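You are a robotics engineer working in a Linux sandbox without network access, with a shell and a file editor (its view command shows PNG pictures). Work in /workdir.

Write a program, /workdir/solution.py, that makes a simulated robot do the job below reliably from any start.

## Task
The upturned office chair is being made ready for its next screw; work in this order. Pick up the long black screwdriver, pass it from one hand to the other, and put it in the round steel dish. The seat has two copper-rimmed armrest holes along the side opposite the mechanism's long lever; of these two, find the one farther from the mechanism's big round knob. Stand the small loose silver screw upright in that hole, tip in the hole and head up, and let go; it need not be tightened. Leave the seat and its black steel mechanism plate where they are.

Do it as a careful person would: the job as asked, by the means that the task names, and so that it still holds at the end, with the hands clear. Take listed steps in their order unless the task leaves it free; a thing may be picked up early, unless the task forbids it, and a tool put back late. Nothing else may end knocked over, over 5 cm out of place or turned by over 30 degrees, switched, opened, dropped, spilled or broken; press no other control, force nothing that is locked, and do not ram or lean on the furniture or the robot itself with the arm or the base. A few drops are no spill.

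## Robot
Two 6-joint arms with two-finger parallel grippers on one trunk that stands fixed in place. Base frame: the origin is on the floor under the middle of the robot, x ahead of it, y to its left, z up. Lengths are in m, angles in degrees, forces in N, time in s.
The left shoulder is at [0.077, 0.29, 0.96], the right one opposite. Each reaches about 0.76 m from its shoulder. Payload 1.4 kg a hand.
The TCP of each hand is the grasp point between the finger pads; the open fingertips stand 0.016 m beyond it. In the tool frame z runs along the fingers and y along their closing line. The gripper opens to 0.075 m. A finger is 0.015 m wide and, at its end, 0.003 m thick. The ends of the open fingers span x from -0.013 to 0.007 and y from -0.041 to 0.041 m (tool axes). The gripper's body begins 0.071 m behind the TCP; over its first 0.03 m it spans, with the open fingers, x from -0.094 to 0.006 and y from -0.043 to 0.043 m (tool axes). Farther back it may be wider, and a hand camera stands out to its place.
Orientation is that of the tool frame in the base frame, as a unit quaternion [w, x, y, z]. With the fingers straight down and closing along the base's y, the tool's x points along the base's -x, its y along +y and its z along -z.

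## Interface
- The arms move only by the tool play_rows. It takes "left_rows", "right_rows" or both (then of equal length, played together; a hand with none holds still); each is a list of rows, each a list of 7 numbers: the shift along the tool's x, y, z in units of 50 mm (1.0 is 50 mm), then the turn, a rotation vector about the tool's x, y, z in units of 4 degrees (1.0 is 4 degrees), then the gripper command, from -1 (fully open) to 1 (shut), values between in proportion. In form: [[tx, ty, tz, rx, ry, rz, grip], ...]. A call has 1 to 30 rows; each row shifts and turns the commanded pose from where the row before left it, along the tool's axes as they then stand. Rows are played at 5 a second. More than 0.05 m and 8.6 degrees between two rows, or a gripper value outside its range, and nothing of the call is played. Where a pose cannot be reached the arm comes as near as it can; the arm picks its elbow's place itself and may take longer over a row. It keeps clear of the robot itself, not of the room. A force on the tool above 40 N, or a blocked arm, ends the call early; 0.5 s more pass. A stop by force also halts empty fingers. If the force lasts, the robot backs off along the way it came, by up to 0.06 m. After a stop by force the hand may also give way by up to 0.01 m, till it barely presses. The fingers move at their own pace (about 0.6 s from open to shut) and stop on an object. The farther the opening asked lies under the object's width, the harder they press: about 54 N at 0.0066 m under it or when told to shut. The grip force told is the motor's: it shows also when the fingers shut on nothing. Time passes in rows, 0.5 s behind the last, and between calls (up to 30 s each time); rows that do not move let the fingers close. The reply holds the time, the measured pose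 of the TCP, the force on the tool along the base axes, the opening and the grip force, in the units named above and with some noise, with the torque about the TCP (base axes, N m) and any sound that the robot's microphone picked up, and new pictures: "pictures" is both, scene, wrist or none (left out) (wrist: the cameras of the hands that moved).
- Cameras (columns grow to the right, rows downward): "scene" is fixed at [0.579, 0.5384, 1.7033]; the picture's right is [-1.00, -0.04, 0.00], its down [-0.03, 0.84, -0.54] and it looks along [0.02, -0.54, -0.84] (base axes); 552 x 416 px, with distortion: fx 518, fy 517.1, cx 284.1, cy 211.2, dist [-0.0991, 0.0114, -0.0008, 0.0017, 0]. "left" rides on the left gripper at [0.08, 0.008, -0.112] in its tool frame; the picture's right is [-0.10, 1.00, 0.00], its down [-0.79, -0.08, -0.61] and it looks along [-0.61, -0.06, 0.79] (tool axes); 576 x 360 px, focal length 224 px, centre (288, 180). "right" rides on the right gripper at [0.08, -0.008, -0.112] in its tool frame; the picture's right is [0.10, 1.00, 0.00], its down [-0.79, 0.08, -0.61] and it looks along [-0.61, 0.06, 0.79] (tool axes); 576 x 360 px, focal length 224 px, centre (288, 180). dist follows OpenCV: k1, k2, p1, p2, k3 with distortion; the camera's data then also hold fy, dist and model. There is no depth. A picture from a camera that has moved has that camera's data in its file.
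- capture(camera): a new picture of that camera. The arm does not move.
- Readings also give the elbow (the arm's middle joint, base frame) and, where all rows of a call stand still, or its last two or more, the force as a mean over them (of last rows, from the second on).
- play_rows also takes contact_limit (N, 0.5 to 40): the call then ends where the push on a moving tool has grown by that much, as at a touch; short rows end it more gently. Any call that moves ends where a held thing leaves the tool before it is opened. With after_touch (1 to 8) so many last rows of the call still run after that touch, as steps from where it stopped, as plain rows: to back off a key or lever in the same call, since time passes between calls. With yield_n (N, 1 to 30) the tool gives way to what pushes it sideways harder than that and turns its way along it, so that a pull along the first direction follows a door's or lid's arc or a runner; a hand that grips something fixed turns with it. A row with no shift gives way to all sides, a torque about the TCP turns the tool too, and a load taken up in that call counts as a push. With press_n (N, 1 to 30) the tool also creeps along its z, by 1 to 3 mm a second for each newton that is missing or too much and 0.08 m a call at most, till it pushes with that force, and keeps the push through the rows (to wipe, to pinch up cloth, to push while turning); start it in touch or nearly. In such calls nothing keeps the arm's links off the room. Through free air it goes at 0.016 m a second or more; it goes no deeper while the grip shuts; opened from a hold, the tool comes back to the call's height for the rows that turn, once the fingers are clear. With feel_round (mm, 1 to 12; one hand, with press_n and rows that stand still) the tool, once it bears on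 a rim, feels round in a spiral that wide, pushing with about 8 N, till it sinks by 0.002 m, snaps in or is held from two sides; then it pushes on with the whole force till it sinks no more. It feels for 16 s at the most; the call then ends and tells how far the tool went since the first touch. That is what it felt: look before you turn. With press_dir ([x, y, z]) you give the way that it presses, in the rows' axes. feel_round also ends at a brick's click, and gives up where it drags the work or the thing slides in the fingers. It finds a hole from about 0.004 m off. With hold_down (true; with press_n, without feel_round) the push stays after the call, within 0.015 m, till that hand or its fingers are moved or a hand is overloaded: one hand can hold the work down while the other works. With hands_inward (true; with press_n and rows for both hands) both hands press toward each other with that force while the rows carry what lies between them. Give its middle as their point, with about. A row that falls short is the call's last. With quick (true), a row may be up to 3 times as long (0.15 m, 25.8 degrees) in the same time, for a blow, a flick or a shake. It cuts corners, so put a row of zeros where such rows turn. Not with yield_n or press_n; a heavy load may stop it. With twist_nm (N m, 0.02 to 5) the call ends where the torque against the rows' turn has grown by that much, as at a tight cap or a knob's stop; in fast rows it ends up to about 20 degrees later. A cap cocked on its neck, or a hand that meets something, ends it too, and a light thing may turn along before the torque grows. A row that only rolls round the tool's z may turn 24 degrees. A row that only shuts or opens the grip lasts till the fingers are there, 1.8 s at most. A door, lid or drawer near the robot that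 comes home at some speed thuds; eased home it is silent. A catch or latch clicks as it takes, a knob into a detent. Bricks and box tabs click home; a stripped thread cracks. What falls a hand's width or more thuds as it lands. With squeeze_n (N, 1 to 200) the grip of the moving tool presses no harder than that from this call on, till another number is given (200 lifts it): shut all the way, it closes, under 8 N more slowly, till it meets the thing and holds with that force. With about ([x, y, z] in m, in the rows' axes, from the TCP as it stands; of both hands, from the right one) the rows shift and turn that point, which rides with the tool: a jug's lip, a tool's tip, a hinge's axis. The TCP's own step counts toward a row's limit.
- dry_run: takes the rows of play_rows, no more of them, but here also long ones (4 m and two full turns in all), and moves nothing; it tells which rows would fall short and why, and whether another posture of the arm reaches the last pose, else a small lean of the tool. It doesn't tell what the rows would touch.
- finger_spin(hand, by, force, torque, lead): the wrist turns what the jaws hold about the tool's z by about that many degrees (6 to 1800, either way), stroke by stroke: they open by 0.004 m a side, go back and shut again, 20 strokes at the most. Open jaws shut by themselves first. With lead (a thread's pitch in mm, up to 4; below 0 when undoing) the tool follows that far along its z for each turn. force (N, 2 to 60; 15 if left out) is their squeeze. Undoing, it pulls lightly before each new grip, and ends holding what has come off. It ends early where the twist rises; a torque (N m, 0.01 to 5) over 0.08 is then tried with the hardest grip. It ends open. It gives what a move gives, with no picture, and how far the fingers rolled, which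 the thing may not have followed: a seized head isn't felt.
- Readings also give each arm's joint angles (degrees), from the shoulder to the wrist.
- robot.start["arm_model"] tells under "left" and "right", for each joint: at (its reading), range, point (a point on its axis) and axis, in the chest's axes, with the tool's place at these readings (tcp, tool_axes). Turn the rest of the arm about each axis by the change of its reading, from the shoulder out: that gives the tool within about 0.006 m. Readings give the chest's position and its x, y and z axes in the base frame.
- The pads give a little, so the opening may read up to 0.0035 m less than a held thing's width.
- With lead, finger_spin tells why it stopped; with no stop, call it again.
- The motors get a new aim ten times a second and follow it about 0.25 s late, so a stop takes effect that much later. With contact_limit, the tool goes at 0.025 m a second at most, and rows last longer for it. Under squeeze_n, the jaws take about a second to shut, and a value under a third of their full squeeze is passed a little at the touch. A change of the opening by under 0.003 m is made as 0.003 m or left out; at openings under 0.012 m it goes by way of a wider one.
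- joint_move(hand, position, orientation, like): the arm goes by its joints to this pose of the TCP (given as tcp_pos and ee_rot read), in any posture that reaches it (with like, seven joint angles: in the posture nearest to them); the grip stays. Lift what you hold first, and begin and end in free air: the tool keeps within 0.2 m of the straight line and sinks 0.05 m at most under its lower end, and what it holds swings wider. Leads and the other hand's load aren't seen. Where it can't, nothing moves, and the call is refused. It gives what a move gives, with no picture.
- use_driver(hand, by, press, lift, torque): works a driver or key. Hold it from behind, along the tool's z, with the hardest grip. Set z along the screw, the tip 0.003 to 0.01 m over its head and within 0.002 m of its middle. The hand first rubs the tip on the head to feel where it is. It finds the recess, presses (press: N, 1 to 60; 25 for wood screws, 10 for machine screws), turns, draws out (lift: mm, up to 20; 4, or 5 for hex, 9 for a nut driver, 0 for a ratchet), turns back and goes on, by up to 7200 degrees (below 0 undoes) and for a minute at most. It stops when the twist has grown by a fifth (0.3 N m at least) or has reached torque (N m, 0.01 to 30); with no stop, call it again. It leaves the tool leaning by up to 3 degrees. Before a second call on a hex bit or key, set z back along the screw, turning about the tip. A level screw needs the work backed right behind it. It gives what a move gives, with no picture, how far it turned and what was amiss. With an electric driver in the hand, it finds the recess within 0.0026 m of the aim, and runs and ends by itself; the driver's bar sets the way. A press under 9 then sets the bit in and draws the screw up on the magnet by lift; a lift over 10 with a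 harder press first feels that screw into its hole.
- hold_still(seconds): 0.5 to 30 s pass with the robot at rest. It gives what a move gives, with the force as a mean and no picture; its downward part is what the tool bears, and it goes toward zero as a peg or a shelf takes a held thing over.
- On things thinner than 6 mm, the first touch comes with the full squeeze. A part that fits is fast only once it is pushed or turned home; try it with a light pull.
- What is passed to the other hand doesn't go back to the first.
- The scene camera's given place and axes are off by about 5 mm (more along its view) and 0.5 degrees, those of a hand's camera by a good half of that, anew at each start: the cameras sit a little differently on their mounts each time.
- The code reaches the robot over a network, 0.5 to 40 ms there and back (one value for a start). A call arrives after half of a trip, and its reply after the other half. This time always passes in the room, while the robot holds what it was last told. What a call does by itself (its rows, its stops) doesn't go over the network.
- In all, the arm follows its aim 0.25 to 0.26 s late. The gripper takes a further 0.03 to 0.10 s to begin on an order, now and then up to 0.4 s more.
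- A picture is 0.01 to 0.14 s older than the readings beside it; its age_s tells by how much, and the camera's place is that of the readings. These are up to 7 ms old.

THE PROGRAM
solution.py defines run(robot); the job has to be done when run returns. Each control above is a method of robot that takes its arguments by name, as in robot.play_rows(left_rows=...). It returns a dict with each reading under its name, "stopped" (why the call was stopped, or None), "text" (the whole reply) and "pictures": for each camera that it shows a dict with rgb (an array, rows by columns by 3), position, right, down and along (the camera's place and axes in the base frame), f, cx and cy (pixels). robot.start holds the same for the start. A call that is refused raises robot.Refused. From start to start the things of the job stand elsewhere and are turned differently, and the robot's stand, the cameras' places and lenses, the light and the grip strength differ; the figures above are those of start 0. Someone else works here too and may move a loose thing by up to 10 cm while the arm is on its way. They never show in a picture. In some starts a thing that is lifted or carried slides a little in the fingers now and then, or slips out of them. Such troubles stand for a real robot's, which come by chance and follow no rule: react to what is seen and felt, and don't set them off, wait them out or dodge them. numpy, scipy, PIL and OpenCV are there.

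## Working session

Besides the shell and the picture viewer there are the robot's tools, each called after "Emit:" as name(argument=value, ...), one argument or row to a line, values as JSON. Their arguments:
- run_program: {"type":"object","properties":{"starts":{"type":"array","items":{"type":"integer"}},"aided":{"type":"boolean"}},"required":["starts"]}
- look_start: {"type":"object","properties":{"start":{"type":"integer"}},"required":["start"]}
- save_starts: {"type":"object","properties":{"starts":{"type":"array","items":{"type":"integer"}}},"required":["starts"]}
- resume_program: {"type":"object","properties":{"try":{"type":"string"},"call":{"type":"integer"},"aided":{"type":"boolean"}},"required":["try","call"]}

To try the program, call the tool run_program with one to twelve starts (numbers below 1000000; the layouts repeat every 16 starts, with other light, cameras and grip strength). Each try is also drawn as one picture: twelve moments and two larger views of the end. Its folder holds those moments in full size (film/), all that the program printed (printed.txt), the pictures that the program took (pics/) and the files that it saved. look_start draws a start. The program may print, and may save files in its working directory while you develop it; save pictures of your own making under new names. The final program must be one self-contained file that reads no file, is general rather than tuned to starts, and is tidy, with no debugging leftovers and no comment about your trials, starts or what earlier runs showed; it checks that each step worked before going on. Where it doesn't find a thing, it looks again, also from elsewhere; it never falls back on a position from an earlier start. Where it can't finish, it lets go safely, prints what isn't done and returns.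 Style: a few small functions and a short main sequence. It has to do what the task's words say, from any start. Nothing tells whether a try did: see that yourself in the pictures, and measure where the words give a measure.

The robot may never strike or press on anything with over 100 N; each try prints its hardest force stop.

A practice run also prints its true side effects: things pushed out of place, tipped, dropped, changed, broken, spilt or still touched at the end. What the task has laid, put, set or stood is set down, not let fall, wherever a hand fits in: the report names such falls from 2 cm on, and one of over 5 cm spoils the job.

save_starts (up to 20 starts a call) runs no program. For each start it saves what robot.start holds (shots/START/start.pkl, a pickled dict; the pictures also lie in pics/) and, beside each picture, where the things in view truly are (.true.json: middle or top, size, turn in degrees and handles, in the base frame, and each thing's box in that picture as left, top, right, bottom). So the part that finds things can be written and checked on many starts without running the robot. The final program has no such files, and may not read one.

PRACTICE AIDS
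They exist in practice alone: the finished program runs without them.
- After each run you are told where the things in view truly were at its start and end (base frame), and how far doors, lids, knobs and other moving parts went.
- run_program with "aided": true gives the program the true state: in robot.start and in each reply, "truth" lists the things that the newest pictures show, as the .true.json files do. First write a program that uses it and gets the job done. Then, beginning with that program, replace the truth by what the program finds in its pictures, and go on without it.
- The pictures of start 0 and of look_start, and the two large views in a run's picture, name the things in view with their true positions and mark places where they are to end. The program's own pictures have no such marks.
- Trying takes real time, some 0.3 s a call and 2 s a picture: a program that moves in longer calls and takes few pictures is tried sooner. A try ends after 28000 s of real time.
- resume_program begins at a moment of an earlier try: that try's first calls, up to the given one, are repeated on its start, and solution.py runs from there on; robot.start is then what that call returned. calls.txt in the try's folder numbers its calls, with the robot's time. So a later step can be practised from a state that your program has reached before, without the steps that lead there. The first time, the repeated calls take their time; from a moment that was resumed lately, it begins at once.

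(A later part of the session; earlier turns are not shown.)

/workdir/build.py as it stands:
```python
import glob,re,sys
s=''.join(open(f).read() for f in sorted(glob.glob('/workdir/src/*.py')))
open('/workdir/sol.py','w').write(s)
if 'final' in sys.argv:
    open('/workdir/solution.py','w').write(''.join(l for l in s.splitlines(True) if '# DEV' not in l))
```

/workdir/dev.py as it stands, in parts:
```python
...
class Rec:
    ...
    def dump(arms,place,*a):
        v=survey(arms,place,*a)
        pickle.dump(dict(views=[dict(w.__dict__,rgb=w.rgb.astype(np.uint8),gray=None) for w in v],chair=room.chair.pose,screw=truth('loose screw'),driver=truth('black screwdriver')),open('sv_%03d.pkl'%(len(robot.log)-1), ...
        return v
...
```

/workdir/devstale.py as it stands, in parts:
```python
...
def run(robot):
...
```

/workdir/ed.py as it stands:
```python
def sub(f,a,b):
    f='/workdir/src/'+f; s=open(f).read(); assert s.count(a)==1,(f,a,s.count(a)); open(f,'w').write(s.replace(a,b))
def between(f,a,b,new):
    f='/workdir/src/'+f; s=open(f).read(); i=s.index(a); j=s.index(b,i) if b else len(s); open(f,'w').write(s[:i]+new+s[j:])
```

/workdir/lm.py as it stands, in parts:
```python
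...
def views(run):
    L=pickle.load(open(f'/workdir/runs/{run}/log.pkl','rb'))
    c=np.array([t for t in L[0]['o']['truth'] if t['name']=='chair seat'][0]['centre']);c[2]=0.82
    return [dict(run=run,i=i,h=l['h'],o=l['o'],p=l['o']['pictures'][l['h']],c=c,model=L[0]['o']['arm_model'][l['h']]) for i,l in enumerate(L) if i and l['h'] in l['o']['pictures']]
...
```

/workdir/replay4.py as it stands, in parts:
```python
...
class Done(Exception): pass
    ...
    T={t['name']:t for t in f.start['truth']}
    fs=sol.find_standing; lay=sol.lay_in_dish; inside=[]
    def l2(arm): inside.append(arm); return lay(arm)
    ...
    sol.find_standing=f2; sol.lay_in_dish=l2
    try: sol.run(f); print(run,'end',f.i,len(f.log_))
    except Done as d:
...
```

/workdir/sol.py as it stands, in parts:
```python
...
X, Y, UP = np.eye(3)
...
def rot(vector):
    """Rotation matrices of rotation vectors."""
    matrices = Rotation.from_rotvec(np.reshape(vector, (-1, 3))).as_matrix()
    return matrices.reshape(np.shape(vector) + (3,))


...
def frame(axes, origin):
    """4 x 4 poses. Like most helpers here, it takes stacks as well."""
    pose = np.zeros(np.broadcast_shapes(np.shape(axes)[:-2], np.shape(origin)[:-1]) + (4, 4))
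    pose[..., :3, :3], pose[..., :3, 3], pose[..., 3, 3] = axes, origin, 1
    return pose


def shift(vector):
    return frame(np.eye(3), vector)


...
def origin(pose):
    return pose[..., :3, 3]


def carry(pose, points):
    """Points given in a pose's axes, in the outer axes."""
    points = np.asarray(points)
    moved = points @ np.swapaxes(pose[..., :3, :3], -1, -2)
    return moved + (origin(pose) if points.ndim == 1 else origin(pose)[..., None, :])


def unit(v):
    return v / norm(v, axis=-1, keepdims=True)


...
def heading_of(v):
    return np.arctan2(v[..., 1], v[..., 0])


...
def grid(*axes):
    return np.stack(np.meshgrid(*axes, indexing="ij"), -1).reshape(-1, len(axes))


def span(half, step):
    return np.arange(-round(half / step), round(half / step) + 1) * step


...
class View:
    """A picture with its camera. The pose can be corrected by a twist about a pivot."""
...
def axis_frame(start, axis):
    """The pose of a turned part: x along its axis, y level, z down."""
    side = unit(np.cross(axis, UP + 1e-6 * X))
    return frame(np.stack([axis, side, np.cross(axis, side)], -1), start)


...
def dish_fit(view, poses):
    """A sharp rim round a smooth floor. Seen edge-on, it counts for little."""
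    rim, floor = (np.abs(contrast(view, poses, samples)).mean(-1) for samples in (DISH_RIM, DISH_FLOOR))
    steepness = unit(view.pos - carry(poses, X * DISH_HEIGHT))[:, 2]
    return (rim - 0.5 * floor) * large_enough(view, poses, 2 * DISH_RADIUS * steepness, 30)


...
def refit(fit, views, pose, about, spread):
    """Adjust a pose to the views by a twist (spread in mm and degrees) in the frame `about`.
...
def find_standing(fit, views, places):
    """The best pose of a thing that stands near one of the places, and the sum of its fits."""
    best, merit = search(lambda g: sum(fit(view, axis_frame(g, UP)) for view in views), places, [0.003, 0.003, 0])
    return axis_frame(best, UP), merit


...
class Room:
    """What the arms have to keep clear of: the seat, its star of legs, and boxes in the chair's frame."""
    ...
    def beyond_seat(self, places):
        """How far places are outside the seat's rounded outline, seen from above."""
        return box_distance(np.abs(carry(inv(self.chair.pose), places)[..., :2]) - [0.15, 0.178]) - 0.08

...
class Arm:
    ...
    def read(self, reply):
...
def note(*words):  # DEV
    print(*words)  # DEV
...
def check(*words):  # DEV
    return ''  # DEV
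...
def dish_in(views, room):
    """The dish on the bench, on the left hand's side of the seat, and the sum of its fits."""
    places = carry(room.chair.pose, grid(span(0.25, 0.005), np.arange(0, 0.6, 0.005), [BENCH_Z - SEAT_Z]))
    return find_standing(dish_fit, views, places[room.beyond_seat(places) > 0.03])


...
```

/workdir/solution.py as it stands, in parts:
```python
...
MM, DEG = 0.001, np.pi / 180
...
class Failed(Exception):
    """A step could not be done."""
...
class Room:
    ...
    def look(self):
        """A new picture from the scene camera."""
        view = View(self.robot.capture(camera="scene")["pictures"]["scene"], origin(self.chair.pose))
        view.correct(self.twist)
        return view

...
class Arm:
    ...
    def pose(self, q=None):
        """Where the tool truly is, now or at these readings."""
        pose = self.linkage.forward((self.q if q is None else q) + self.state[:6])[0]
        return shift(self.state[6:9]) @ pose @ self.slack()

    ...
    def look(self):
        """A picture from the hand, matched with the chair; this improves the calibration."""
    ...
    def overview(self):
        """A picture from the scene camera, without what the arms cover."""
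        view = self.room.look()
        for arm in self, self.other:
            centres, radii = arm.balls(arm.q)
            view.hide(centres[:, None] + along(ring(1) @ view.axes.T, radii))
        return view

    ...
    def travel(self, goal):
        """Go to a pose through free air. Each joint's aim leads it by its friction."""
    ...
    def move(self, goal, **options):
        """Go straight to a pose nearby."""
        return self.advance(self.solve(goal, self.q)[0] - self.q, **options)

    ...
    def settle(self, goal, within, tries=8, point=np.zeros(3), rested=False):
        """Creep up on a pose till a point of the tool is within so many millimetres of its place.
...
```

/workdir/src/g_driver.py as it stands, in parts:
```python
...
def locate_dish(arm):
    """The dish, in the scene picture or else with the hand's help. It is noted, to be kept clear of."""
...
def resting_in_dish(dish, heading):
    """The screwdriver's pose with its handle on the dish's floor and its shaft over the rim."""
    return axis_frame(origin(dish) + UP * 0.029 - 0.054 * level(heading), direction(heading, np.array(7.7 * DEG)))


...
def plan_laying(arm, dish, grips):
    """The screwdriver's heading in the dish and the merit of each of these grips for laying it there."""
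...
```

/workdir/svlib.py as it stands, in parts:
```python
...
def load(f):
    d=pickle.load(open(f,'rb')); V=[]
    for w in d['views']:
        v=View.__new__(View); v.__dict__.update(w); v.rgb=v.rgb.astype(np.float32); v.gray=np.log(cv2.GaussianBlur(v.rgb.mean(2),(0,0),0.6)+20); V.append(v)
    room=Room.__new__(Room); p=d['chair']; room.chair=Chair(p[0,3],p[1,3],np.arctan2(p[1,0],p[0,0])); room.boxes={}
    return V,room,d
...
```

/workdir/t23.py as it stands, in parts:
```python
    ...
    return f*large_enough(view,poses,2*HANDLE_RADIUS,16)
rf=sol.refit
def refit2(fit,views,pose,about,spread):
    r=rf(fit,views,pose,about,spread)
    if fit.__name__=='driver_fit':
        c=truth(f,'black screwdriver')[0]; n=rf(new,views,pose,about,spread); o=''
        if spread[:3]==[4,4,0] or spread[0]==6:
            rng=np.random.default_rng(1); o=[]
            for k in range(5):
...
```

```bash
cd /workdir && python3 - <<'EOF'
s=open('replay4.py').read()
s=s.replace("    fs=sol.find_standing;","""    if run[:3]=='041':
        t=open('devstale.py').read().replace('import dev, sol, numpy','import numpy').replace("    shutil.copy('/workdir/sol.py','sol.py')\\n","").split('    robot=dev.Rec')[0]
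        ns={'sol':sol}; exec(t,ns); ns['run'](f)
    fs=sol.find_standing;""")
open('replay4.py','w').write(s)
EOF
timeout 570 python3 replay4.py runs/041* 2>&1; cat r4a.txt
cat > t50.py <<'EOF'
import sol,pickle,glob,numpy as np
np.set_printoptions(precision=1,suppress=True)
for f in sorted(glob.glob('dv/*.pkl')):
    d=pickle.load(open(f,'rb')); views=[]
    for w in d['views']:
        v=sol.View.__new__(sol.View); v.__dict__.update(w); views.append(v)
    class R: pass
    r=R(); r.chair=R(); r.chair.pose=d['chair']; r.beyond_seat=lambda x:sol.Room.beyond_seat(r,x)
    dish,fit=sol.dish_in(views,r)
    true=sol.axis_frame(d['true'],sol.UP)
    places=sol.carry(r.chair.pose, sol.grid(sol.span(0.25, 0.005), np.arange(0, 0.6, 0.005), [sol.BENCH_Z - sol.SEAT_Z]))
    places=places[(r.beyond_seat(places) > 0.03)&(np.linalg.norm(places-d['true'],axis=1)>0.05)]
    other,f2=sol.find_standing(sol.dish_fit,views,places)
    print(f[3:-4],'best %.2f'%fit,[round(float(sol.dish_fit(v,dish[None])[0]),2) for v in views],(sol.origin(dish)-d['true'])*1000,'other %.2f'%f2,(sol.origin(other)-d['true'])*1000,flush=True)
EOF
```

```text
041_start247 64 local 0.62 [63.5 72.6  0. ]
041_start248 62 local 0.49 [-1.7 46.2  0. ]
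041_start249 62 local 0.60 [-56.4  59.7   0. ]
041_start250 62 local 1.41 [0.9 0.1 0. ]
041_start251 63 local 0.47 [-51.7 -34.5   0. ]
041_start252 63 local 0.35 [24.5 60.5  0. ]
038_start189 69 local 0.64 [-4.1  1.7  0. ]
038_start207 43 local 1.00 [-2.9  2.3  0. ]
038_start221 45 local 0.96 [ 1.4 -2.5  0. ]
038_start222 47 local 1.07 [-0.4  2.8  0. ]
038_start223 70 local 1.36 [ 0.7 -0.2  0. ]
038_start225 57 local 0.98 [-3.3 -0.9  0. ]
039_start227 45 local 1.36 [ 2.7 -2.1  0. ]
039_start228 47 local 1.46 [ 2.  -2.1  0. ]
039_start229 45 local 1.30 [0.2 1.4 0. ]
```

```bash
cd /workdir && python3 t50.py
```

```text
038_start189_069 best 0.64 [0.27, 0.37] [-4.2  1.8  0. ] other 0.54 [181.1 -51.4   0. ]
038_start207_043 best 1.00 [0.75, 0.26] [-2.9  2.3  0. ] other 0.56 [-86.5 102.6   0. ]
038_start221_045 best 0.96 [0.29, 0.67] [ 1.4 -2.4  0. ] other 0.62 [-106.7   84.1    0. ]
038_start222_047 best 1.07 [0.5, 0.57] [-0.3  2.8  0. ] other 0.58 [-101.9  -71.7    0. ]
038_start223_070 best 1.36 [0.67, 0.69] [ 0.7 -0.2  0. ] other 0.80 [-107.   -97.6    0. ]
038_start225_057 best 0.98 [0.53, 0.45] [-3.4 -1.   0. ] other 0.61 [-141.5   22.5    0. ]
039_start227_045 best 1.36 [0.62, 0.74] [ 3.  -2.2  0. ] other 0.69 [-113.2  -81.9    0. ]
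039_start228_047 best 1.46 [0.64, 0.82] [ 1.9 -2.   0. ] other 0.62 [-40.2 -39.6   0. ]
039_start229_045 best 1.30 [0.61, 0.68] [0.2 1.4 0. ] other 0.64 [-103.5  -55.1    0. ]
039_start230_049 best 1.25 [0.6, 0.65] [-0.2 -1.3  0. ] other 0.61 [-113.6  -39.2    0. ]
039_start231_047 best 1.33 [0.72, 0.61] [-1.9  2.4  0. ] other 0.72 [-76.9 101.4   0. ]
039_start232_046 best 1.28 [0.59, 0.68] [ 2.3 -1.4  0. ] other 0.70 [-103.6  -98.9    0. ]
039_start233_076 best 1.36 [0.69, 0.68] [ 0.3 -1.2  0. ] other 0.61 [ 25.1 -43.3   0. ]
041_start247_064 best 0.70 [0.21, 0.5] [1.1 1.2 0. ] other 0.62 [63.5 72.6  0. ]
041_start248_062 best 1.33 [0.51, 0.82] [-1.8  1.6  0. ] other 0.63 [-45.4 -51.2   0. ]
041_start249_062 best 1.09 [0.42, 0.67] [0.3 0.2 0. ] other 0.61 [-59.   59.9   0. ]
041_start250_062 best 1.41 [0.62, 0.79] [0.9 0.2 0. ] other 0.64 [-68. -73.   0.]
041_start251_063 best 0.96 [0.3, 0.66] [-0.8 -1.4  0. ] other 0.68 [-91.9  88.    0. ]
041_start252_063 best 1.23 [0.54, 0.69] [ 2.5 -2.1  0. ] other 0.59 [-44.1  90.5   0. ]
```

```bash
cd /workdir && cmp solution.py solution_040.py && echo "solution.py is the 12/12 build" && grep -n -A16 "^def lay_in_dish" src/g_driver.py | cut -c1-150; python3 - <<'EOF'
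import glob,re
v=[]
for d in sorted(glob.glob('/workdir/runs/03[4-9]*')+glob.glob('/workdir/runs/041*')):
    try: L=open(d+'/notes.txt').read().splitlines()
    except Exception: continue
    for l in L:
        w=l.split()
        if w[1]=='refit' and w[3]=='err':
            e=[float(x) for x in re.findall(r'-?[\d.]+',l[l.index('err'):l.rindex(']')])]
            if max(map(abs,e))<8: v.append((float(w[2]),d[-12:]))
print(len(v),sorted(v)[:12])
EOF
```

```text
solution.py is the 12/12 build
153:def lay_in_dish(arm):
154-    """Bring the screwdriver over the dish, see that this is still there, and lower it in."""
155-    dish = locate_dish(arm)
156-    heading = plan_laying(arm, dish, inv(arm.held)[None])[0]
157-    arm.travel(shift(UP * 0.1) @ resting_in_dish(dish, heading) @ inv(arm.held))
158-    arm.move(shift(UP * 0.045) @ resting_in_dish(dish, heading) @ inv(arm.held))
159-    views = [arm.look(), arm.overview()]
160-    dish, fit = find_standing(dish_fit, views, origin(dish) + grid(span(0.006, 0.002), span(0.006, 0.002), [0]))
161-    note("below %.2f" % fit, views[0].marks_seen, check("screw dish", origin(dish) + UP * 0.022), check("black screwdriver", carry(arm.pose() @ ar
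162-    if dish_in(views, arm.room)[1] > fit + 0.15:
163-        arm.move(shift(UP * 0.055) @ arm.pose())
164-        raise Failed("the dish is no longer where it was")
165-    driver = resting_in_dish(dish, heading)
166-    arm.settle(shift(UP * 0.015) @ driver @ inv(arm.held), (2, 2, 3), 4)
167-    arm.settle(shift(UP * 0.001) @ driver @ inv(arm.held), (4, 4, 2.5), 3)
168-    let_go(arm)
125 [(0.18, '035_start181'), (0.18, '035_start181'), (0.19, '035_start181'), (0.2, '035_start181'), (0.21, '035_start181'), (0.21, '035_start181'), (0.22, '035_start181'), (0.52, '038_start223'), (0.56, '038_start189'), (0.56, '038_start189'), (0.57, '035_start177'), (0.57, '037_start189')]
```

```bash
cd /workdir && cut -c1-130 runs/035_start181/notes.txt | head -24; echo; cut -c1-130 runs/036_start181/notes.txt | head -16
```

```text
[2] right mount [-3.9 -1.2 -0.4] [0.97, 0.95]
[4] left mount [-3.3 -2.2  1.9] [0.98, 0.97]
[5] dish 0.71 err [-0.4 -0.7  0. ] tilt 1
[12] standing 0.43 err [ 0.3 -0.9  0.3] tilt 0
[12] driver 0.26 [0.89, 0.28, 0.78] err [ 0.4 -2.9 -0.2] tilt 5
[12] pick spin -35 lean 5 merit -1.64
[14] refit 0.18 err [ 1.2 -3.  -0.2] tilt 5
[14] FAILED the screwdriver is no longer where it was
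[25] standing 0.42 err [ 0.5 -0.8  0.3] tilt 0
[25] driver 0.31 [0.92, 0.29, 0.77] err [ 0.7 -2.4 -0.2] tilt 5
[25] pick spin -35 lean 5 merit -1.64
[27] refit 0.19 err [ 0.8 -3.4 -0.2] tilt 5
[27] FAILED the screwdriver is no longer where it was
[38] standing 0.41 err [ 1.2 -0.9  0.3] tilt 0
[38] driver 0.31 [0.92, 0.31, 0.77] err [-0.5  0.2 -0.2] tilt 5
[38] pick spin -35 lean 5 merit -1.63
[40] refit 0.21 err [ 1.4 -3.4 -0.2] tilt 5
[40] FAILED the screwdriver is no longer where it was
[51] standing 0.43 err [ 0.3 -0.9  0.3] tilt 0
[51] driver 0.29 [0.91, 0.29, 0.77] err [-0.6  0.3 -0.2] tilt 5
[51] pick spin -35 lean 5 merit -1.63
[53] refit 0.21 err [-3.4 -0.4 -0.2] tilt 5
[53] FAILED the screwdriver is no longer where it was
[64] standing 0.41 err [ 0.3 -0.8  0.3] tilt 0

[2] right mount [-3.9 -1.2 -0.4] [0.97, 0.95]
[4] left mount [-3.3 -2.2  1.8] [0.98, 0.97]
[5] dish 0.71 err [-0.8 -0.7  0. ] tilt 1
[12] standing 0.98 err [ 0.1 -0.9  0.3] tilt 0
[12] driver 0.80 [0.9, 0.85, 0.73] err [ 0.1 -0.5 -0.2] tilt 5
[12] pick spin -32 lean 5 merit -1.31
[14] refit 0.65 err [ 0.7 -1.  -0.2] tilt 5
[19] refit 0.58 err [ 0.8 -1.  -0.2] tilt 5
[26] gripped 0.033 off [0.6 1.6 2.3] elbow 55
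[28] in hand [53.3  0.  -8. ]
[29] dish 0.69 err [-0.9 -0.7  0. ] tilt 1
[29] handover [-0.16, 0.168, 0.06] [145.  -0. -73.  -0.] [-0.]
[33] gauged 0.67 22 [51.   0.  -9.7] err [-0.1  0.2 -0.1] tilt 40
[35] for taker 0.72 elbow 81 err [-0.7  0.5 -2. ] tilt 40
[38] for taker 0.75 elbow 83 err [-1.   0.2 -1.9] tilt 40
[41] taker width 0.0048 [ 2.9  0.5 -0.1]
```

```bash
cd /workdir && python3 - <<'EOF'
s=open('replay4.py').read()
i=s.index("    if run[:3]=='041'"); j=s.index("    try: sol.run(f)")
s=s[:i]+'''    rf=sol.refit
    def r2(fit,views,pose,*a):
        r=rf(fit,views,pose,*a)
        pickle.dump(dict(views=[dict(w.__dict__,rgb=w.rgb.astype(np.uint8)) for w in views],prior=pose,after=r[0],fit=r[1]),open(f'pv/{run}.pkl','wb'))
        raise Done('ok')
    sol.refit=r2
'''+s[j:]
open('replay5.py','w').write(s.replace("'dv'","'pv'"))
EOF
(timeout 500 python3 replay5.py runs/038_* > r5a.txt 2>&1 &) ; timeout 500 python3 replay5.py runs/039_* 2>&1; sleep 3; cat r5a.txt; ls pv
cat > t51.py <<'EOF'
import sol,pickle,glob,numpy as np
from sol import *
for f in sorted(glob.glob('pv/*.pkl')):
    d=pickle.load(open(f,'rb')); views=[]
    for w in d['views']:
        v=View.__new__(View); v.__dict__.update(w); views.append(v)
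    for sp in 4,12:
        out=[]
        for dx in -0.07,-0.05,-0.035,-0.02,0,0.02,0.035,0.05,0.07:
            p=shift(dx*unit(d['prior'][:3,0]*[1,1,0]))@d['prior']
            about=frame(rot(UP*heading_of(p[:3,0])),carry(p,X*0.09))
            r,fit=refit(driver_fit,views,p,about,[sp,4,0,0,0,2])
            e=norm(carry(r,X*0.05)-carry(d['after'],X*0.05))*1000
            out.append('%.2f/%2.0f%s'%(fit,e,'!' if fit>0.45 and e>6 else ' '))
        print(f[3:-4],'%2d'%sp,*out,flush=True)
EOF
python3 t51.py
```

```text
038_start189.pkl
038_start207.pkl
038_start221.pkl
038_start222.pkl
038_start223.pkl
038_start225.pkl
039_start227.pkl
039_start228.pkl
039_start229.pkl
039_start230.pkl
039_start231.pkl
039_start232.pkl
039_start233.pkl
038_start189  4 0.48/70! 0.54/50! 0.51/31! 0.56/21! 0.59/ 0  0.38/15  0.20/38  0.15/49  0.10/69 
038_start189 12 0.53/50! 0.54/50! 0.55/25! 0.55/21! 0.59/ 0  0.59/ 0  0.59/ 0  0.58/ 1  0.13/53 
038_start207  4 0.60/65! 0.62/47! 0.62/35! 0.60/17! 0.64/ 0  0.40/17  0.27/37  0.18/51  0.13/69 
038_start207 12 0.62/62! 0.62/47! 0.63/35! 0.63/ 1  0.64/ 0  0.63/ 1  0.63/ 1  0.63/ 1  0.16/61 
038_start221  4 0.48/68! 0.53/50! 0.51/37! 0.54/20! 0.64/ 0  0.41/16  0.26/33  0.16/51  0.12/71 
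038_start221 12 0.54/50! 0.54/50! 0.54/20! 0.63/ 0  0.64/ 0  0.64/ 0  0.64/ 0  0.63/ 0  0.15/64 
038_start222  4 0.51/70! 0.53/53! 0.63/37! 0.66/19! 0.77/ 0  0.48/17! 0.36/32  0.27/43  0.16/67 
038_start222 12 0.57/91! 0.63/37! 0.66/19! 0.77/ 0  0.77/ 0  0.77/ 0  0.77/ 0  0.77/ 0  0.41/26 
038_start223  4 0.63/69! 0.59/48! 0.66/36! 0.64/17! 0.68/ 0  0.51/14! 0.36/33  0.26/48  0.17/69 
038_start223 12 0.63/70! 0.66/38! 0.66/36! 0.70/ 4  0.70/ 4  0.67/ 1  0.67/ 1  0.67/ 1  0.36/33 
038_start225  4 0.47/64! 0.52/49! 0.51/39! 0.53/22! 0.59/ 0  0.39/15  0.20/38  0.15/49  0.10/71 
038_start225 12 0.51/57! 0.53/46! 0.52/46! 0.59/ 0  0.59/ 0  0.59/ 0  0.59/ 0  0.58/ 2  0.16/58 
039_start227  4 0.65/70! 0.70/40! 0.68/32! 0.68/20! 0.74/ 0  0.52/18! 0.36/37  0.28/47  0.17/69 
039_start227 12 0.66/70! 0.70/40! 0.70/40! 0.68/20! 0.74/ 0  0.74/ 0  0.74/ 0  0.74/ 0  0.51/18!
039_start228  4 0.55/63! 0.71/38! 0.66/29! 0.68/19! 0.74/ 0  0.44/21  0.37/33  0.17/54  0.15/72 
039_start228 12 0.71/38! 0.71/38! 0.71/38! 0.75/ 1  0.75/ 1  0.75/ 1  0.75/ 1  0.74/ 0  0.37/34 
039_start229  4 0.51/72! 0.56/53! 0.51/33! 0.55/23! 0.60/ 0  0.40/15  0.19/32  0.17/47  0.12/68 
039_start229 12 0.55/54! 0.56/53! 0.55/24! 0.62/ 3  0.62/ 3  0.59/ 1  0.59/ 1  0.59/ 1  0.14/62 
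039_start230  4 0.65/72! 0.65/50! 0.74/31! 0.78/17! 0.76/ 0  0.54/20! 0.46/32! 0.37/52  0.28/68 
039_start230 12 0.65/72! 0.73/39! 0.74/29! 0.80/ 6! 0.80/ 6! 0.76/ 3  0.76/ 3  0.76/ 3  0.43/43 
039_start231  4 0.57/72! 0.62/47! 0.68/39! 0.61/20! 0.72/ 0  0.51/13! 0.37/29  0.18/52  0.18/65 
039_start231 12 0.57/72! 0.66/37! 0.68/38! 0.72/ 0  0.72/ 0  0.72/ 0  0.72/ 1  0.72/ 1  0.18/64 
039_start232  4 0.51/68! 0.58/51! 0.66/36! 0.56/18! 0.67/ 0  0.65/ 5  0.32/34  0.16/55  0.13/69 
039_start232 12 0.51/68! 0.65/36! 0.65/36! 0.66/ 3  0.67/ 0  0.67/ 4  0.66/ 4  0.66/ 4  0.15/66 
039_start233  4 0.54/71! 0.56/49! 0.72/38! 0.69/18! 0.79/ 0  0.53/17! 0.38/31  0.30/44  0.17/69 
039_start233 12 0.54/71! 0.68/37! 0.72/38! 0.78/ 0  0.79/ 0  0.79/ 0  0.78/ 0  0.79/ 0  0.44/27 
```

```bash
cd /workdir && cat > e3.py <<'EOF'
from ed import *
between('g_driver.py', '''    dish = locate_dish(arm)
    heading = plan_laying''', '''    arm.settle(shift(UP * 0.015) @ driver''', '''    expected = locate_dish(arm)
    heading = plan_laying(arm, expected, inv(arm.held)[None])[0]
    arm.travel(shift(UP * 0.1) @ resting_in_dish(expected, heading) @ inv(arm.held))
    arm.move(shift(UP * 0.045) @ resting_in_dish(expected, heading) @ inv(arm.held))
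    dish = dish_in([arm.look(), arm.overview()], arm.room)[0]
    note("below %.2f" % (-norm(origin(dish - expected)) / MM), check("screw dish", origin(dish) + UP * 0.022), check("black screwdriver", carry(arm.pose() @ arm.held, X * 0.093)))  # DEV
    if norm(origin(dish - expected)) > 0.025:
        arm.move(shift(UP * 0.055) @ arm.pose())
        raise Failed("the dish is no longer where it was")
    driver = resting_in_dish(dish, heading)
''')
EOF
PYTHONPATH=/workdir python3 e3.py && python3 build.py && python3 -c "import sol" && sed -n '/^def lay_in_dish/,$p' src/g_driver.py | cut -c1-120 && cp devstale.py solution.py
```

```text
def lay_in_dish(arm):
    """Bring the screwdriver over the dish, see that this is still there, and lower it in."""
    expected = locate_dish(arm)
    heading = plan_laying(arm, expected, inv(arm.held)[None])[0]
    arm.travel(shift(UP * 0.1) @ resting_in_dish(expected, heading) @ inv(arm.held))
    arm.move(shift(UP * 0.045) @ resting_in_dish(expected, heading) @ inv(arm.held))
    dish = dish_in([arm.look(), arm.overview()], arm.room)[0]
    note("below %.2f" % (-norm(origin(dish - expected)) / MM), check("screw dish", origin(dish) + UP * 0.022), check("bl
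    if norm(origin(dish - expected)) > 0.025:
        arm.move(shift(UP * 0.055) @ arm.pose())
        raise Failed("the dish is no longer where it was")
    driver = resting_in_dish(dish, heading)
    arm.settle(shift(UP * 0.015) @ driver @ inv(arm.held), (2, 2, 3), 4)
    arm.settle(shift(UP * 0.001) @ driver @ inv(arm.held), (4, 4, 2.5), 3)
    let_go(arm)
```

Emit:
run_program(
  starts=[247,253,254,255,257,258],
  aided=true,
)

```text
start 247: the program ran to its end; ended at 344 s after 149 calls; force stops 0; side effects: none; picture: runs/042_start247/film.png
truly, at the start (base frame, m): black screwdriver middle [0.601, -0.23, 0.831], turned -84.0 degrees; screw dish middle [0.65, 0.07, 0.772], turned -90.0 degrees; loose screw middle [0.66, -0.079, 0.83], turned -141.0 degrees; chair seat middle [0.743, -0.28, 0.788], turned -90.0 degrees; chair mechanism middle [0.736, -0.269, 0.84], turned -90.0 degrees; leverless-side knobless-end plate screw middle [0.661, -0.164, 0.824], turned 90.0 degrees
truly, at the end (base frame, m): black screwdriver middle [0.612, 0.081, 0.791], turned -20.0 degrees; screw dish middle [0.65, 0.07, 0.771], turned -90.0 degrees; loose screw middle [0.549, -0.182, 0.826], turned -121.0 degrees; chair seat middle [0.743, -0.28, 0.788], turned -90.0 degrees; chair mechanism middle [0.736, -0.269, 0.84], turned -90.0 degrees; leverless-side knob-end plate screw middle [0.661, -0.374, 0.824], turned 90.0 degrees; tilt tension knob middle [0.733, -0.347, 0.912], turned to 720.0 degrees (shut 0.0, open 1800.0); tilt housing middle [0.735, -0.288, 0.877], turned to -0.0 degrees (shut 0.0, open 12.0); cream curtain cloth middle [0.763, 0.45, 0.751], its own corners [[0.501, 0.65, 0.714], [0.494, 0.279, 0.744], [1.019,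 0.29, 0.751], [1.043, 0.654, 0.75]], 99% lying open; leverless-side knobless-end plate screw middle [0.661, -0.164, 0.824], turned 90.0 degrees; gas lift middle [0.733, -0.261, 1.113], slid to 0.07 (shut 0.0, open 0.1); leatherette sheet middle [0.753, 0.274, 0.75], its own corners [[0.482, 0.45, 0.738], [0.529, 0.082, 0.751], [1.01, 0.092, 0.75], [1.03, 0.47, 0.75]], 100% lying open; tilt lock middle [0.786, -0.262, 0.852], slid to 0.0 (shut 0.0, open 0.012); star base middle [0.733, -0.261, 1.191], turned to 40.0 degrees (shut 0.0, open 360.0)
truly, parts that move: tilt tension knob turns from 0 (shut) to 1800 (open) degrees: 720 at the start, 720 to 720 on the way, 720 at the end; tilt housing turns from 0 (shut) to 12 (open) degrees: -0 at the start, -0 to -0 on the way, -0 at the end; gas lift slides from 0 (shut) to 100 (open) mm: 70 at the start, 70 to 70 on the way, 70 at the end; tilt lock slides from 0 (shut) to 12 (open) mm: 0 at the start, 0 to 0 on the way, 0 at the end; star base turns from 0 (shut) to 360 (open) degrees: 40 at the start, 40 to 40 on the way, 40 at the end; castor socket turns from 0 (shut) to 360 (open) degrees: -0 at the start, -0 to -0 on the way, -0 at the end; height lever turns from 0 (shut) to 7 (open) degrees: -0 at the start, -0 to -0 on the way, -0 at the end

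start 253: the program ran to its end; ended at 311 s after 138 calls; force stops 0; side effects: none; picture: runs/042_start253/film.png
truly, at the start (base frame, m): black screwdriver middle [0.701, -0.08, 0.831], turned -84.0 degrees; screw dish middle [0.82, 0.237, 0.772], turned 103.0 degrees; loose screw middle [0.626, -0.073, 0.83], turned -64.0 degrees; chair seat middle [0.843, -0.13, 0.788], turned -90.0 degrees; chair mechanism middle [0.836, -0.119, 0.84], turned -90.0 degrees; castor socket middle [0.488, -0.066, 1.229], turned to -0.0 degrees (shut 0.0, open 360.0)
truly, at the end (base frame, m): black screwdriver middle [0.785, 0.245, 0.791], turned -2.0 degrees; screw dish middle [0.82, 0.237, 0.772], turned 103.0 degrees; loose screw middle [0.649, -0.032, 0.826], turned -63.0 degrees; chair seat middle [0.843, -0.13, 0.788], turned -90.0 degrees; chair mechanism middle [0.836, -0.119, 0.84], turned -90.0 degrees; leverless-side knob-end plate screw middle [0.761, -0.224, 0.824], turned 90.0 degrees
truly, parts that move: castor socket turns from 0 (shut) to 360 (open) degrees: -0 at the start, -0 to -0 on the way, -0 at the end; tilt housing turns from 0 (shut) to 12 (open) degrees: -0 at the start, -0 to -0 on the way, -0 at the end; tilt lock slides from 0 (shut) to 12 (open) mm: 0 at the start, 0 to 0 on the way, 0 at the end; gas lift slides from 0 (shut) to 100 (open) mm: 70 at the start, 70 to 70 on the way, 70 at the end; tilt tension knob turns from 0 (shut) to 1800 (open) degrees: 720 at the start, 720 to 720 on the way, 720 at the end; castor socket turns from 0 (shut) to 360 (open) degrees: -0 at the start, -0 to -0 on the way, -0 at the end; castor socket turns from 0 (shut) to 360 (open) degrees: -0 at the start, -0 to -0 on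 the way, -0 at the end; star base turns from 0 (shut) to 360 (open) degrees: 40 at the start, 40 to 40 on the way, 40 at the end

start 254: the program ran to its end; ended at 318 s after 140 calls; force stops 0; side effects: none; picture: runs/042_start254/film.png
truly, at the start (base frame, m): black screwdriver middle [0.601, -0.18, 0.831], turned -84.0 degrees; screw dish middle [0.725, 0.13, 0.772], turned -90.0 degrees; loose screw middle [0.562, -0.013, 0.83], turned -94.0 degrees; chair seat middle [0.743, -0.23, 0.788], turned -90.0 degrees; chair mechanism middle [0.736, -0.219, 0.84], turned -90.0 degrees; castor socket middle [0.388, -0.166, 1.229], turned to -0.0 degrees (shut 0.0, open 360.0)
truly, at the end (base frame, m): black screwdriver middle [0.688, 0.138, 0.791], turned -14.0 degrees; screw dish middle [0.725, 0.13, 0.772], turned -90.0 degrees; loose screw middle [0.549, -0.132, 0.826], turned -108.0 degrees; chair seat middle [0.743, -0.23, 0.788], turned -90.0 degrees; chair mechanism middle [0.736, -0.219, 0.84], turned -90.0 degrees; leverless-side knob-end plate screw middle [0.661, -0.324, 0.824], turned 90.0 degrees; tilt tension knob middle [0.733, -0.297, 0.912], turned to 720.0 degrees (shut 0.0, open 1800.0); tilt housing middle [0.735, -0.238, 0.877], turned to -0.0 degrees (shut 0.0, open 12.0); cream curtain cloth middle [0.763, 0.5, 0.751], its own corners [[0.501, 0.7, 0.714], [0.494, 0.329, 0.744], [1.019, 0.34, 0.751], [1.043, 0.704, 0.75]], 99% lying open; leatherette sheet middle [0.753, 0.324, 0.75], its own corners [[0.481, 0.5, 0.738], [0.529, 0.132, 0.751], [1.01, 0.142, 0.75], [1.03, 0.52, 0.75]], 100% lying open; castor socket middle [0.388, -0.166, 1.229], turned to -0.0 degrees (shut 0.0, open 360.0); leverless-side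 knobless-end plate screw middle [0.661, -0.114, 0.824], turned 90.0 degrees; gas lift middle [0.733, -0.211, 1.113], slid to 0.07 (shut 0.0, open 0.1); tilt lock middle [0.786, -0.212, 0.852], slid to 0.0 (shut 0.0, open 0.012)
truly, parts that move: castor socket turns from 0 (shut) to 360 (open) degrees: -0 at the start, -0 to -0 on the way, -0 at the end; tilt tension knob turns from 0 (shut) to 1800 (open) degrees: 720 at the start, 720 to 720 on the way, 720 at the end; tilt housing turns from 0 (shut) to 12 (open) degrees: -0 at the start, -0 to -0 on the way, -0 at the end; gas lift slides from 0 (shut) to 100 (open) mm: 70 at the start, 70 to 70 on the way, 70 at the end; tilt lock slides from 0 (shut) to 12 (open) mm: 0 at the start, 0 to 0 on the way, 0 at the end; star base turns from 0 (shut) to 360 (open) degrees: 40 at the start, 40 to 40 on the way, 40 at the end; castor socket turns from 0 (shut) to 360 (open) degrees: -0 at the start, -0 to -0 on the way, -0 at the end; castor socket turns from 0 (shut) to 360 (open) degrees: -0 at the start, -0 to -0 on the way, -0 at the end

start 255: the program ran to its end; ended at 261 s after 120 calls; force stops 0; side effects: none; picture: runs/042_start255/film.png
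truly, at the start (base frame, m): black screwdriver middle [0.651, -0.28, 0.831], turned -84.0 degrees; screw dish middle [0.663, 0.032, 0.772], turned -93.0 degrees; loose screw middle [0.718, -0.125, 0.83], turned -124.0 degrees; chair seat middle [0.793, -0.33, 0.788], turned -90.0 degrees; chair mechanism middle [0.786, -0.319, 0.84], turned -90.0 degrees; castor socket middle [0.438, -0.266, 1.229], turned to -0.0 degrees (shut 0.0, open 360.0)
truly, at the end (base frame, m): black screwdriver middle [0.627, 0.05, 0.792], turned -21.0 degrees; screw dish middle [0.663, 0.032, 0.772], turned -93.0 degrees; loose screw middle [0.599, -0.232, 0.826], turned -129.0 degrees; chair seat middle [0.793, -0.33, 0.788], turned -90.0 degrees; chair mechanism middle [0.786, -0.319, 0.84], turned -90.0 degrees; leverless-side knob-end plate screw middle [0.711, -0.424, 0.824], turned 90.0 degrees; castor socket middle [0.438, -0.266, 1.229], turned to -0.0 degrees (shut 0.0, open 360.0); tilt tension knob middle [0.783, -0.397, 0.912], turned to 720.0 degrees (shut 0.0, open 1800.0); tilt housing middle [0.785, -0.338, 0.877], turned to -0.0 degrees (shut 0.0, open 12.0); leverless-side knobless-end plate screw middle [0.711, -0.214, 0.824], turned 90.0 degrees; castor socket middle [0.633, -0.625, 1.229], turned to -0.0 degrees (shut 0.0, open 360.0); gas lift middle [0.783, -0.311, 1.113], slid to 0.07 (shut 0.0, open 0.1); cream curtain cloth middle [0.813, 0.4, 0.751], its own corners [[0.551, 0.6, 0.714], [0.544, 0.229, 0.744], [1.069, 0.24, 0.751], [1.093, 0.604, 0.75]], 99% lying open; tilt lock middle [0.836, -0.312, 0.852], slid to 0.0 (shut 0.0, open 0.012)
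truly, parts that move: castor socket turns from 0 (shut) to 360 (open) degrees: -0 at the start, -0 to -0 on the way, -0 at the end; castor socket turns from 0 (shut) to 360 (open) degrees: -0 at the start, -0 to -0 on the way, -0 at the end; tilt tension knob turns from 0 (shut) to 1800 (open) degrees: 720 at the start, 720 to 720 on the way, 720 at the end; tilt housing turns from 0 (shut) to 12 (open) degrees: -0 at the start, -0 to -0 on the way, -0 at the end; castor socket turns from 0 (shut) to 360 (open) degrees: -0 at the start, -0 to -0 on the way, -0 at the end; gas lift slides from 0 (shut) to 100 (open) mm: 70 at the start, 70 to 70 on the way, 70 at the end; tilt lock slides from 0 (shut) to 12 (open) mm: 0 at the start, 0 to 0 on the way, 0 at the end; castor socket turns from 0 (shut) to 360 (open) degrees: -0 at the start, -0 to -0 on the way, -0 at the end

start 257: the program ran to its end; ended at 315 s after 139 calls; force stops 0; side effects: none; picture: runs/042_start257/film.png
truly, at the start (base frame, m): black screwdriver middle [0.651, -0.18, 0.831], turned -84.0 degrees; screw dish middle [0.709, 0.132, 0.772], turned 85.0 degrees; loose screw middle [0.573, -0.111, 0.83], turned 112.0 degrees; chair seat middle [0.793, -0.23, 0.788], turned -90.0 degrees; chair mechanism middle [0.786, -0.219, 0.84], turned -90.0 degrees; castor socket middle [0.438, -0.166, 1.229], turned to -0.0 degrees (shut 0.0, open 360.0)
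truly, at the end (base frame, m): black screwdriver middle [0.67, 0.142, 0.791], turned -17.0 degrees; screw dish middle [0.709, 0.132, 0.772], turned 85.0 degrees; loose screw middle [0.599, -0.132, 0.826], turned 109.0 degrees; chair seat middle [0.793, -0.23, 0.788], turned -90.0 degrees; chair mechanism middle [0.786, -0.219, 0.84], turned -90.0 degrees; leverless-side knob-end plate screw middle [0.711, -0.324, 0.824], turned 90.0 degrees; castor socket middle [0.438, -0.166, 1.229], turned to -0.0 degrees (shut 0.0, open 360.0); tilt tension knob middle [0.783, -0.297, 0.912], turned to 720.0 degrees (shut 0.0, open 1800.0); tilt housing middle [0.785, -0.238, 0.877], turned to -0.0 degrees (shut 0.0, open 12.0); cream curtain cloth middle [0.813, 0.5, 0.751], its own corners [[0.551, 0.7, 0.714], [0.544, 0.329, 0.744], [1.069, 0.34, 0.751], [1.093, 0.704, 0.75]], 99% lying open; leatherette sheet middle [0.803, 0.324, 0.75], its own corners [[0.532, 0.5, 0.738], [0.579, 0.132, 0.751], [1.06, 0.142, 0.75], [1.08, 0.52, 0.75]], 100% lying open
truly, parts that move: castor socket turns from 0 (shut) to 360 (open) degrees: -0 at the start, -0 to -0 on the way, -0 at the end; tilt tension knob turns from 0 (shut) to 1800 (open) degrees: 720 at the start, 720 to 720 on the way, 720 at the end; tilt housing turns from 0 (shut) to 12 (open) degrees: -0 at the start, -0 to -0 on the way, -0 at the end; gas lift slides from 0 (shut) to 100 (open) mm: 70 at the start, 70 to 70 on the way, 70 at the end; tilt lock slides from 0 (shut) to 12 (open) mm: 0 at the start, 0 to 0 on the way, 0 at the end; castor socket turns from 0 (shut) to 360 (open) degrees: -0 at the start, -0 to -0 on the way, -0 at the end; castor socket turns from 0 (shut) to 360 (open) degrees: -0 at the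 start, -0 to -0 on the way, -0 at the end; star base turns from 0 (shut) to 360 (open) degrees: 40 at the start, 40 to 40 on the way, 40 at the end

start 258: the program ran to its end; ended at 318 s after 145 calls; force stops 0; side effects: none; picture: runs/042_start258/film.png
truly, at the start (base frame, m): black screwdriver middle [0.651, -0.23, 0.831], turned -84.0 degrees; screw dish middle [0.726, 0.078, 0.772], turned 82.0 degrees; loose screw middle [0.679, -0.084, 0.83], turned -67.0 degrees; chair seat middle [0.793, -0.28, 0.788], turned -90.0 degrees; chair mechanism middle [0.786, -0.269, 0.84], turned -90.0 degrees; castor socket middle [0.438, -0.216, 1.229], turned to -0.0 degrees (shut 0.0, open 360.0)
truly, at the end (base frame, m): black screwdriver middle [0.69, 0.089, 0.791], turned -19.0 degrees; screw dish middle [0.726, 0.078, 0.772], turned 82.0 degrees; loose screw middle [0.599, -0.182, 0.826], turned -67.0 degrees; chair seat middle [0.793, -0.28, 0.788], turned -90.0 degrees; chair mechanism middle [0.786, -0.269, 0.84], turned -90.0 degrees; leverless-side knob-end plate screw middle [0.711, -0.374, 0.824], turned 90.0 degrees; castor socket middle [0.438, -0.216, 1.229], turned to -0.0 degrees (shut 0.0, open 360.0); tilt tension knob middle [0.783, -0.347, 0.912], turned to 720.0 degrees (shut 0.0, open 1800.0); castor socket middle [0.633, -0.575, 1.229], turned to -0.0 degrees (shut 0.0, open 360.0); tilt housing middle [0.785, -0.288, 0.877], turned to -0.0 degrees (shut 0.0, open 12.0); leverless-side knobless-end plate screw middle [0.711, -0.164, 0.824], turned 90.0 degrees; cream curtain cloth middle [0.813, 0.45, 0.751], its own corners [[0.551, 0.65, 0.714], [0.544, 0.279, 0.744], [1.069, 0.29, 0.751], [1.093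, 0.654, 0.75]], 99% lying open; gas lift middle [0.783, -0.261, 1.113], slid to 0.0699 (shut 0.0, open 0.1)
truly, parts that move: castor socket turns from 0 (shut) to 360 (open) degrees: -0 at the start, -0 to -0 on the way, -0 at the end; tilt tension knob turns from 0 (shut) to 1800 (open) degrees: 720 at the start, 720 to 720 on the way, 720 at the end; castor socket turns from 0 (shut) to 360 (open) degrees: -0 at the start, -0 to -0 on the way, -0 at the end; castor socket turns from 0 (shut) to 360 (open) degrees: -0 at the start, -0 to -0 on the way, -0 at the end; tilt housing turns from 0 (shut) to 12 (open) degrees: -0 at the start, -0 to -0 on the way, -0 at the end; gas lift slides from 0 (shut) to 100 (open) mm: 70 at the start, 69.9 to 70 on the way, 69.9 at the end; tilt lock slides from 0 (shut) to 12 (open) mm: 0 at the start, 0 to 0 on the way, 0 at the end; castor socket turns from 0 (shut) to 360 (open) degrees: -0 at the start, -0 to -0 on the way, -0 at the end
```

```bash
cd /workdir && python3 build.py final && for s in 247 253 254 255 257 258; do echo "== $s"; grep "STALE\|FAILED\|below\|laid" runs/042_start$s/notes.txt | cut -c1-80; done; echo; wc -l solution.py; grep -nE "DEV|note\(|check\(|truth|open\(|pickle|import |getattr|workdir" solution.py; awk 'length>120{print FNR": "length}' solution.py; grep -n "#" solution.py | grep -v -- "-----"
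```

```text
== 247
[13] STALE screwdriver [ 5.4 57.9  0. ]
[16] FAILED the screwdriver is no longer where it was
[58] STALE dish [63.2 69.2  0. ]
[62] below -90.84 err [4.4 4.9 0. ] tilt 1 err [-1.5  1.7 -5.4] tilt 48
[63] FAILED the dish is no longer where it was
[71] below -2.48 err [ 0.6 -1.3  0. ] tilt 1 err [ 2.3  1.5 -1.2] tilt 49
[80] laid 0.50
[87] STALE screw [38.9 -9.3  0. ]
[90] FAILED the screw is no longer where it was
== 253
[13] STALE screwdriver [-21.8 -40.2  -0. ]
[15] FAILED the screwdriver is no longer where it was
[54] STALE dish [-57.3  48.8   0. ]
[58] below -75.45 err [ 1.3 -1.1  0. ] tilt 1 err [ 0.1 -0.  -1.6] tilt 22
[59] FAILED the dish is no longer where it was
[64] below -1.03 err [1.8 0.7 0. ] tilt 1 err [-0.8 -0.5 -0.7] tilt 23
[71] laid 0.41
[78] STALE screw [ 19.1 -32.4   0. ]
[80] FAILED the screw is no longer where it was
== 254
[13] STALE screwdriver [-37.8  78.5   0. ]
[16] FAILED the screwdriver is no longer where it was
[60] STALE dish [-46.1 -15.2  -0. ]
[64] below -47.78 err [-0.1 -0.5  0. ] tilt 1 err [-0.8  1.7 -4.8] tilt 47
[65] FAILED the dish is no longer where it was
[70] below -2.32 err [ 1.7 -1.9  0. ] tilt 1 err [-0.9  1.1 -4.9] tilt 47
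[79] laid 0.50
[86] STALE screw [26.1  4.4  0. ]
[88] FAILED the screw is no longer where it was
== 255
[13] STALE screwdriver [-17.  -8.  -0.]
[42] STALE dish [18.1  2.5  0. ]
[46] below -18.05 err [-1.1  2.3  0. ] tilt 1 err [-2.3  1.1 -0.4] tilt 55
[53] laid 0.49
[60] STALE screw [-80.3 -17.5  -0. ]
[62] FAILED the screw is no longer where it was
== 257
[13] STALE screwdriver [ 2.5 43.3  0. ]
[17] FAILED the screwdriver is no longer where it was
[59] STALE dish [37.5 56.8  0. ]
[63] below -64.00 err [1.4 3.  0. ] tilt 1 err [ 1.9 -0.  -2.2] tilt 76
[64] FAILED the dish is no longer where it was
[69] below -3.71 err [1.  1.2 0. ] tilt 1 err [ 2.3  0.  -2.4] tilt 76
[78] laid 0.46
[85] STALE screw [44.  40.9  0. ]
[87] FAILED the screw is no longer where it was
== 258
[13] STALE screwdriver [-48.2 -68.6  -0. ]
[15] FAILED the screwdriver is no longer where it was
[60] STALE dish [16.7 -6.7  0. ]
[64] below -22.07 err [0.2 1.8 0. ] tilt 1 err [-0.3  1.8 -2.2] tilt 39
[73] laid 0.54
[80] STALE screw [-19.9  -0.3  -0. ]
[82] FAILED the screw is no longer where it was

1392 solution.py
7:from collections import namedtuple
8:from functools import cached_property
10:import cv2
11:import numpy as np
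12:from numpy.linalg import inv, norm
13:from scipy import ndimage
14:from scipy.spatial.transform import Rotation
99:SEAT_Z = 0.82  # height of the seat's upturned underside on the bench
101:# The chair's own frame: origin in the middle of the seat's underside, x toward the lever.
103:RIMS = [  # outline of the copper round each hole
110:STAPLES = MM * np.array([  # both ends
163:# A thing to be carried: balls that cover it (place along its axis, radius), the width of its grip,
164:# and the opening to reach round it with.
171:                        [3, 1.3, 16.5], [3, 3, 15], [8, 6.5, -20]])  # its end, the pad at y = 0
578:JOINTS = [0, 1, 3, 4, 5, 6]  # the third of the seven readings belongs to no joint
581:HAND_BALLS = MM * np.array([  # x, y, z, radius in the tool's axes
585:FOREARM = np.array([[0, 0], *np.linspace([0.06, 0.23], [1, 0], 6)])  # balls along and above its joints' line
587:PLAY = 0.14 * DEG  # half the first joint's backlash; gravity takes up that of the others
588:FRICTION = DEG * np.array([0.32, 1.0, 0.4, 0.35, 0.25, 0.15])  # how far each joint trails its aim
589:# Spread of the calibration: six joint offsets, a shift of the stand, a twist of the tool.
606:        self.low[2] = 18 * DEG  # the elbow stays on this side of straight
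979:HANDLE_GRIP, SHAFT_GRIP = 0.05, 0.159  # where the two hands hold it, from the butt
980:BENCH_LOOKOUTS = [[-0.1, 0.36, -0.07], [0, 0.32, -0.07], [-0.14, 0.46, -0.07]]  # in the chair's frame
1135:SEATED = 0.0045  # how deep the tip stands in the hole
1301:LOOKOUTS = [[-0.14, 0.12, 0], [-0.14, -0.05, 0], [-0.06, 0.2, 0], [-0.1, -0.17, 0]]  # in the chair's frame
```

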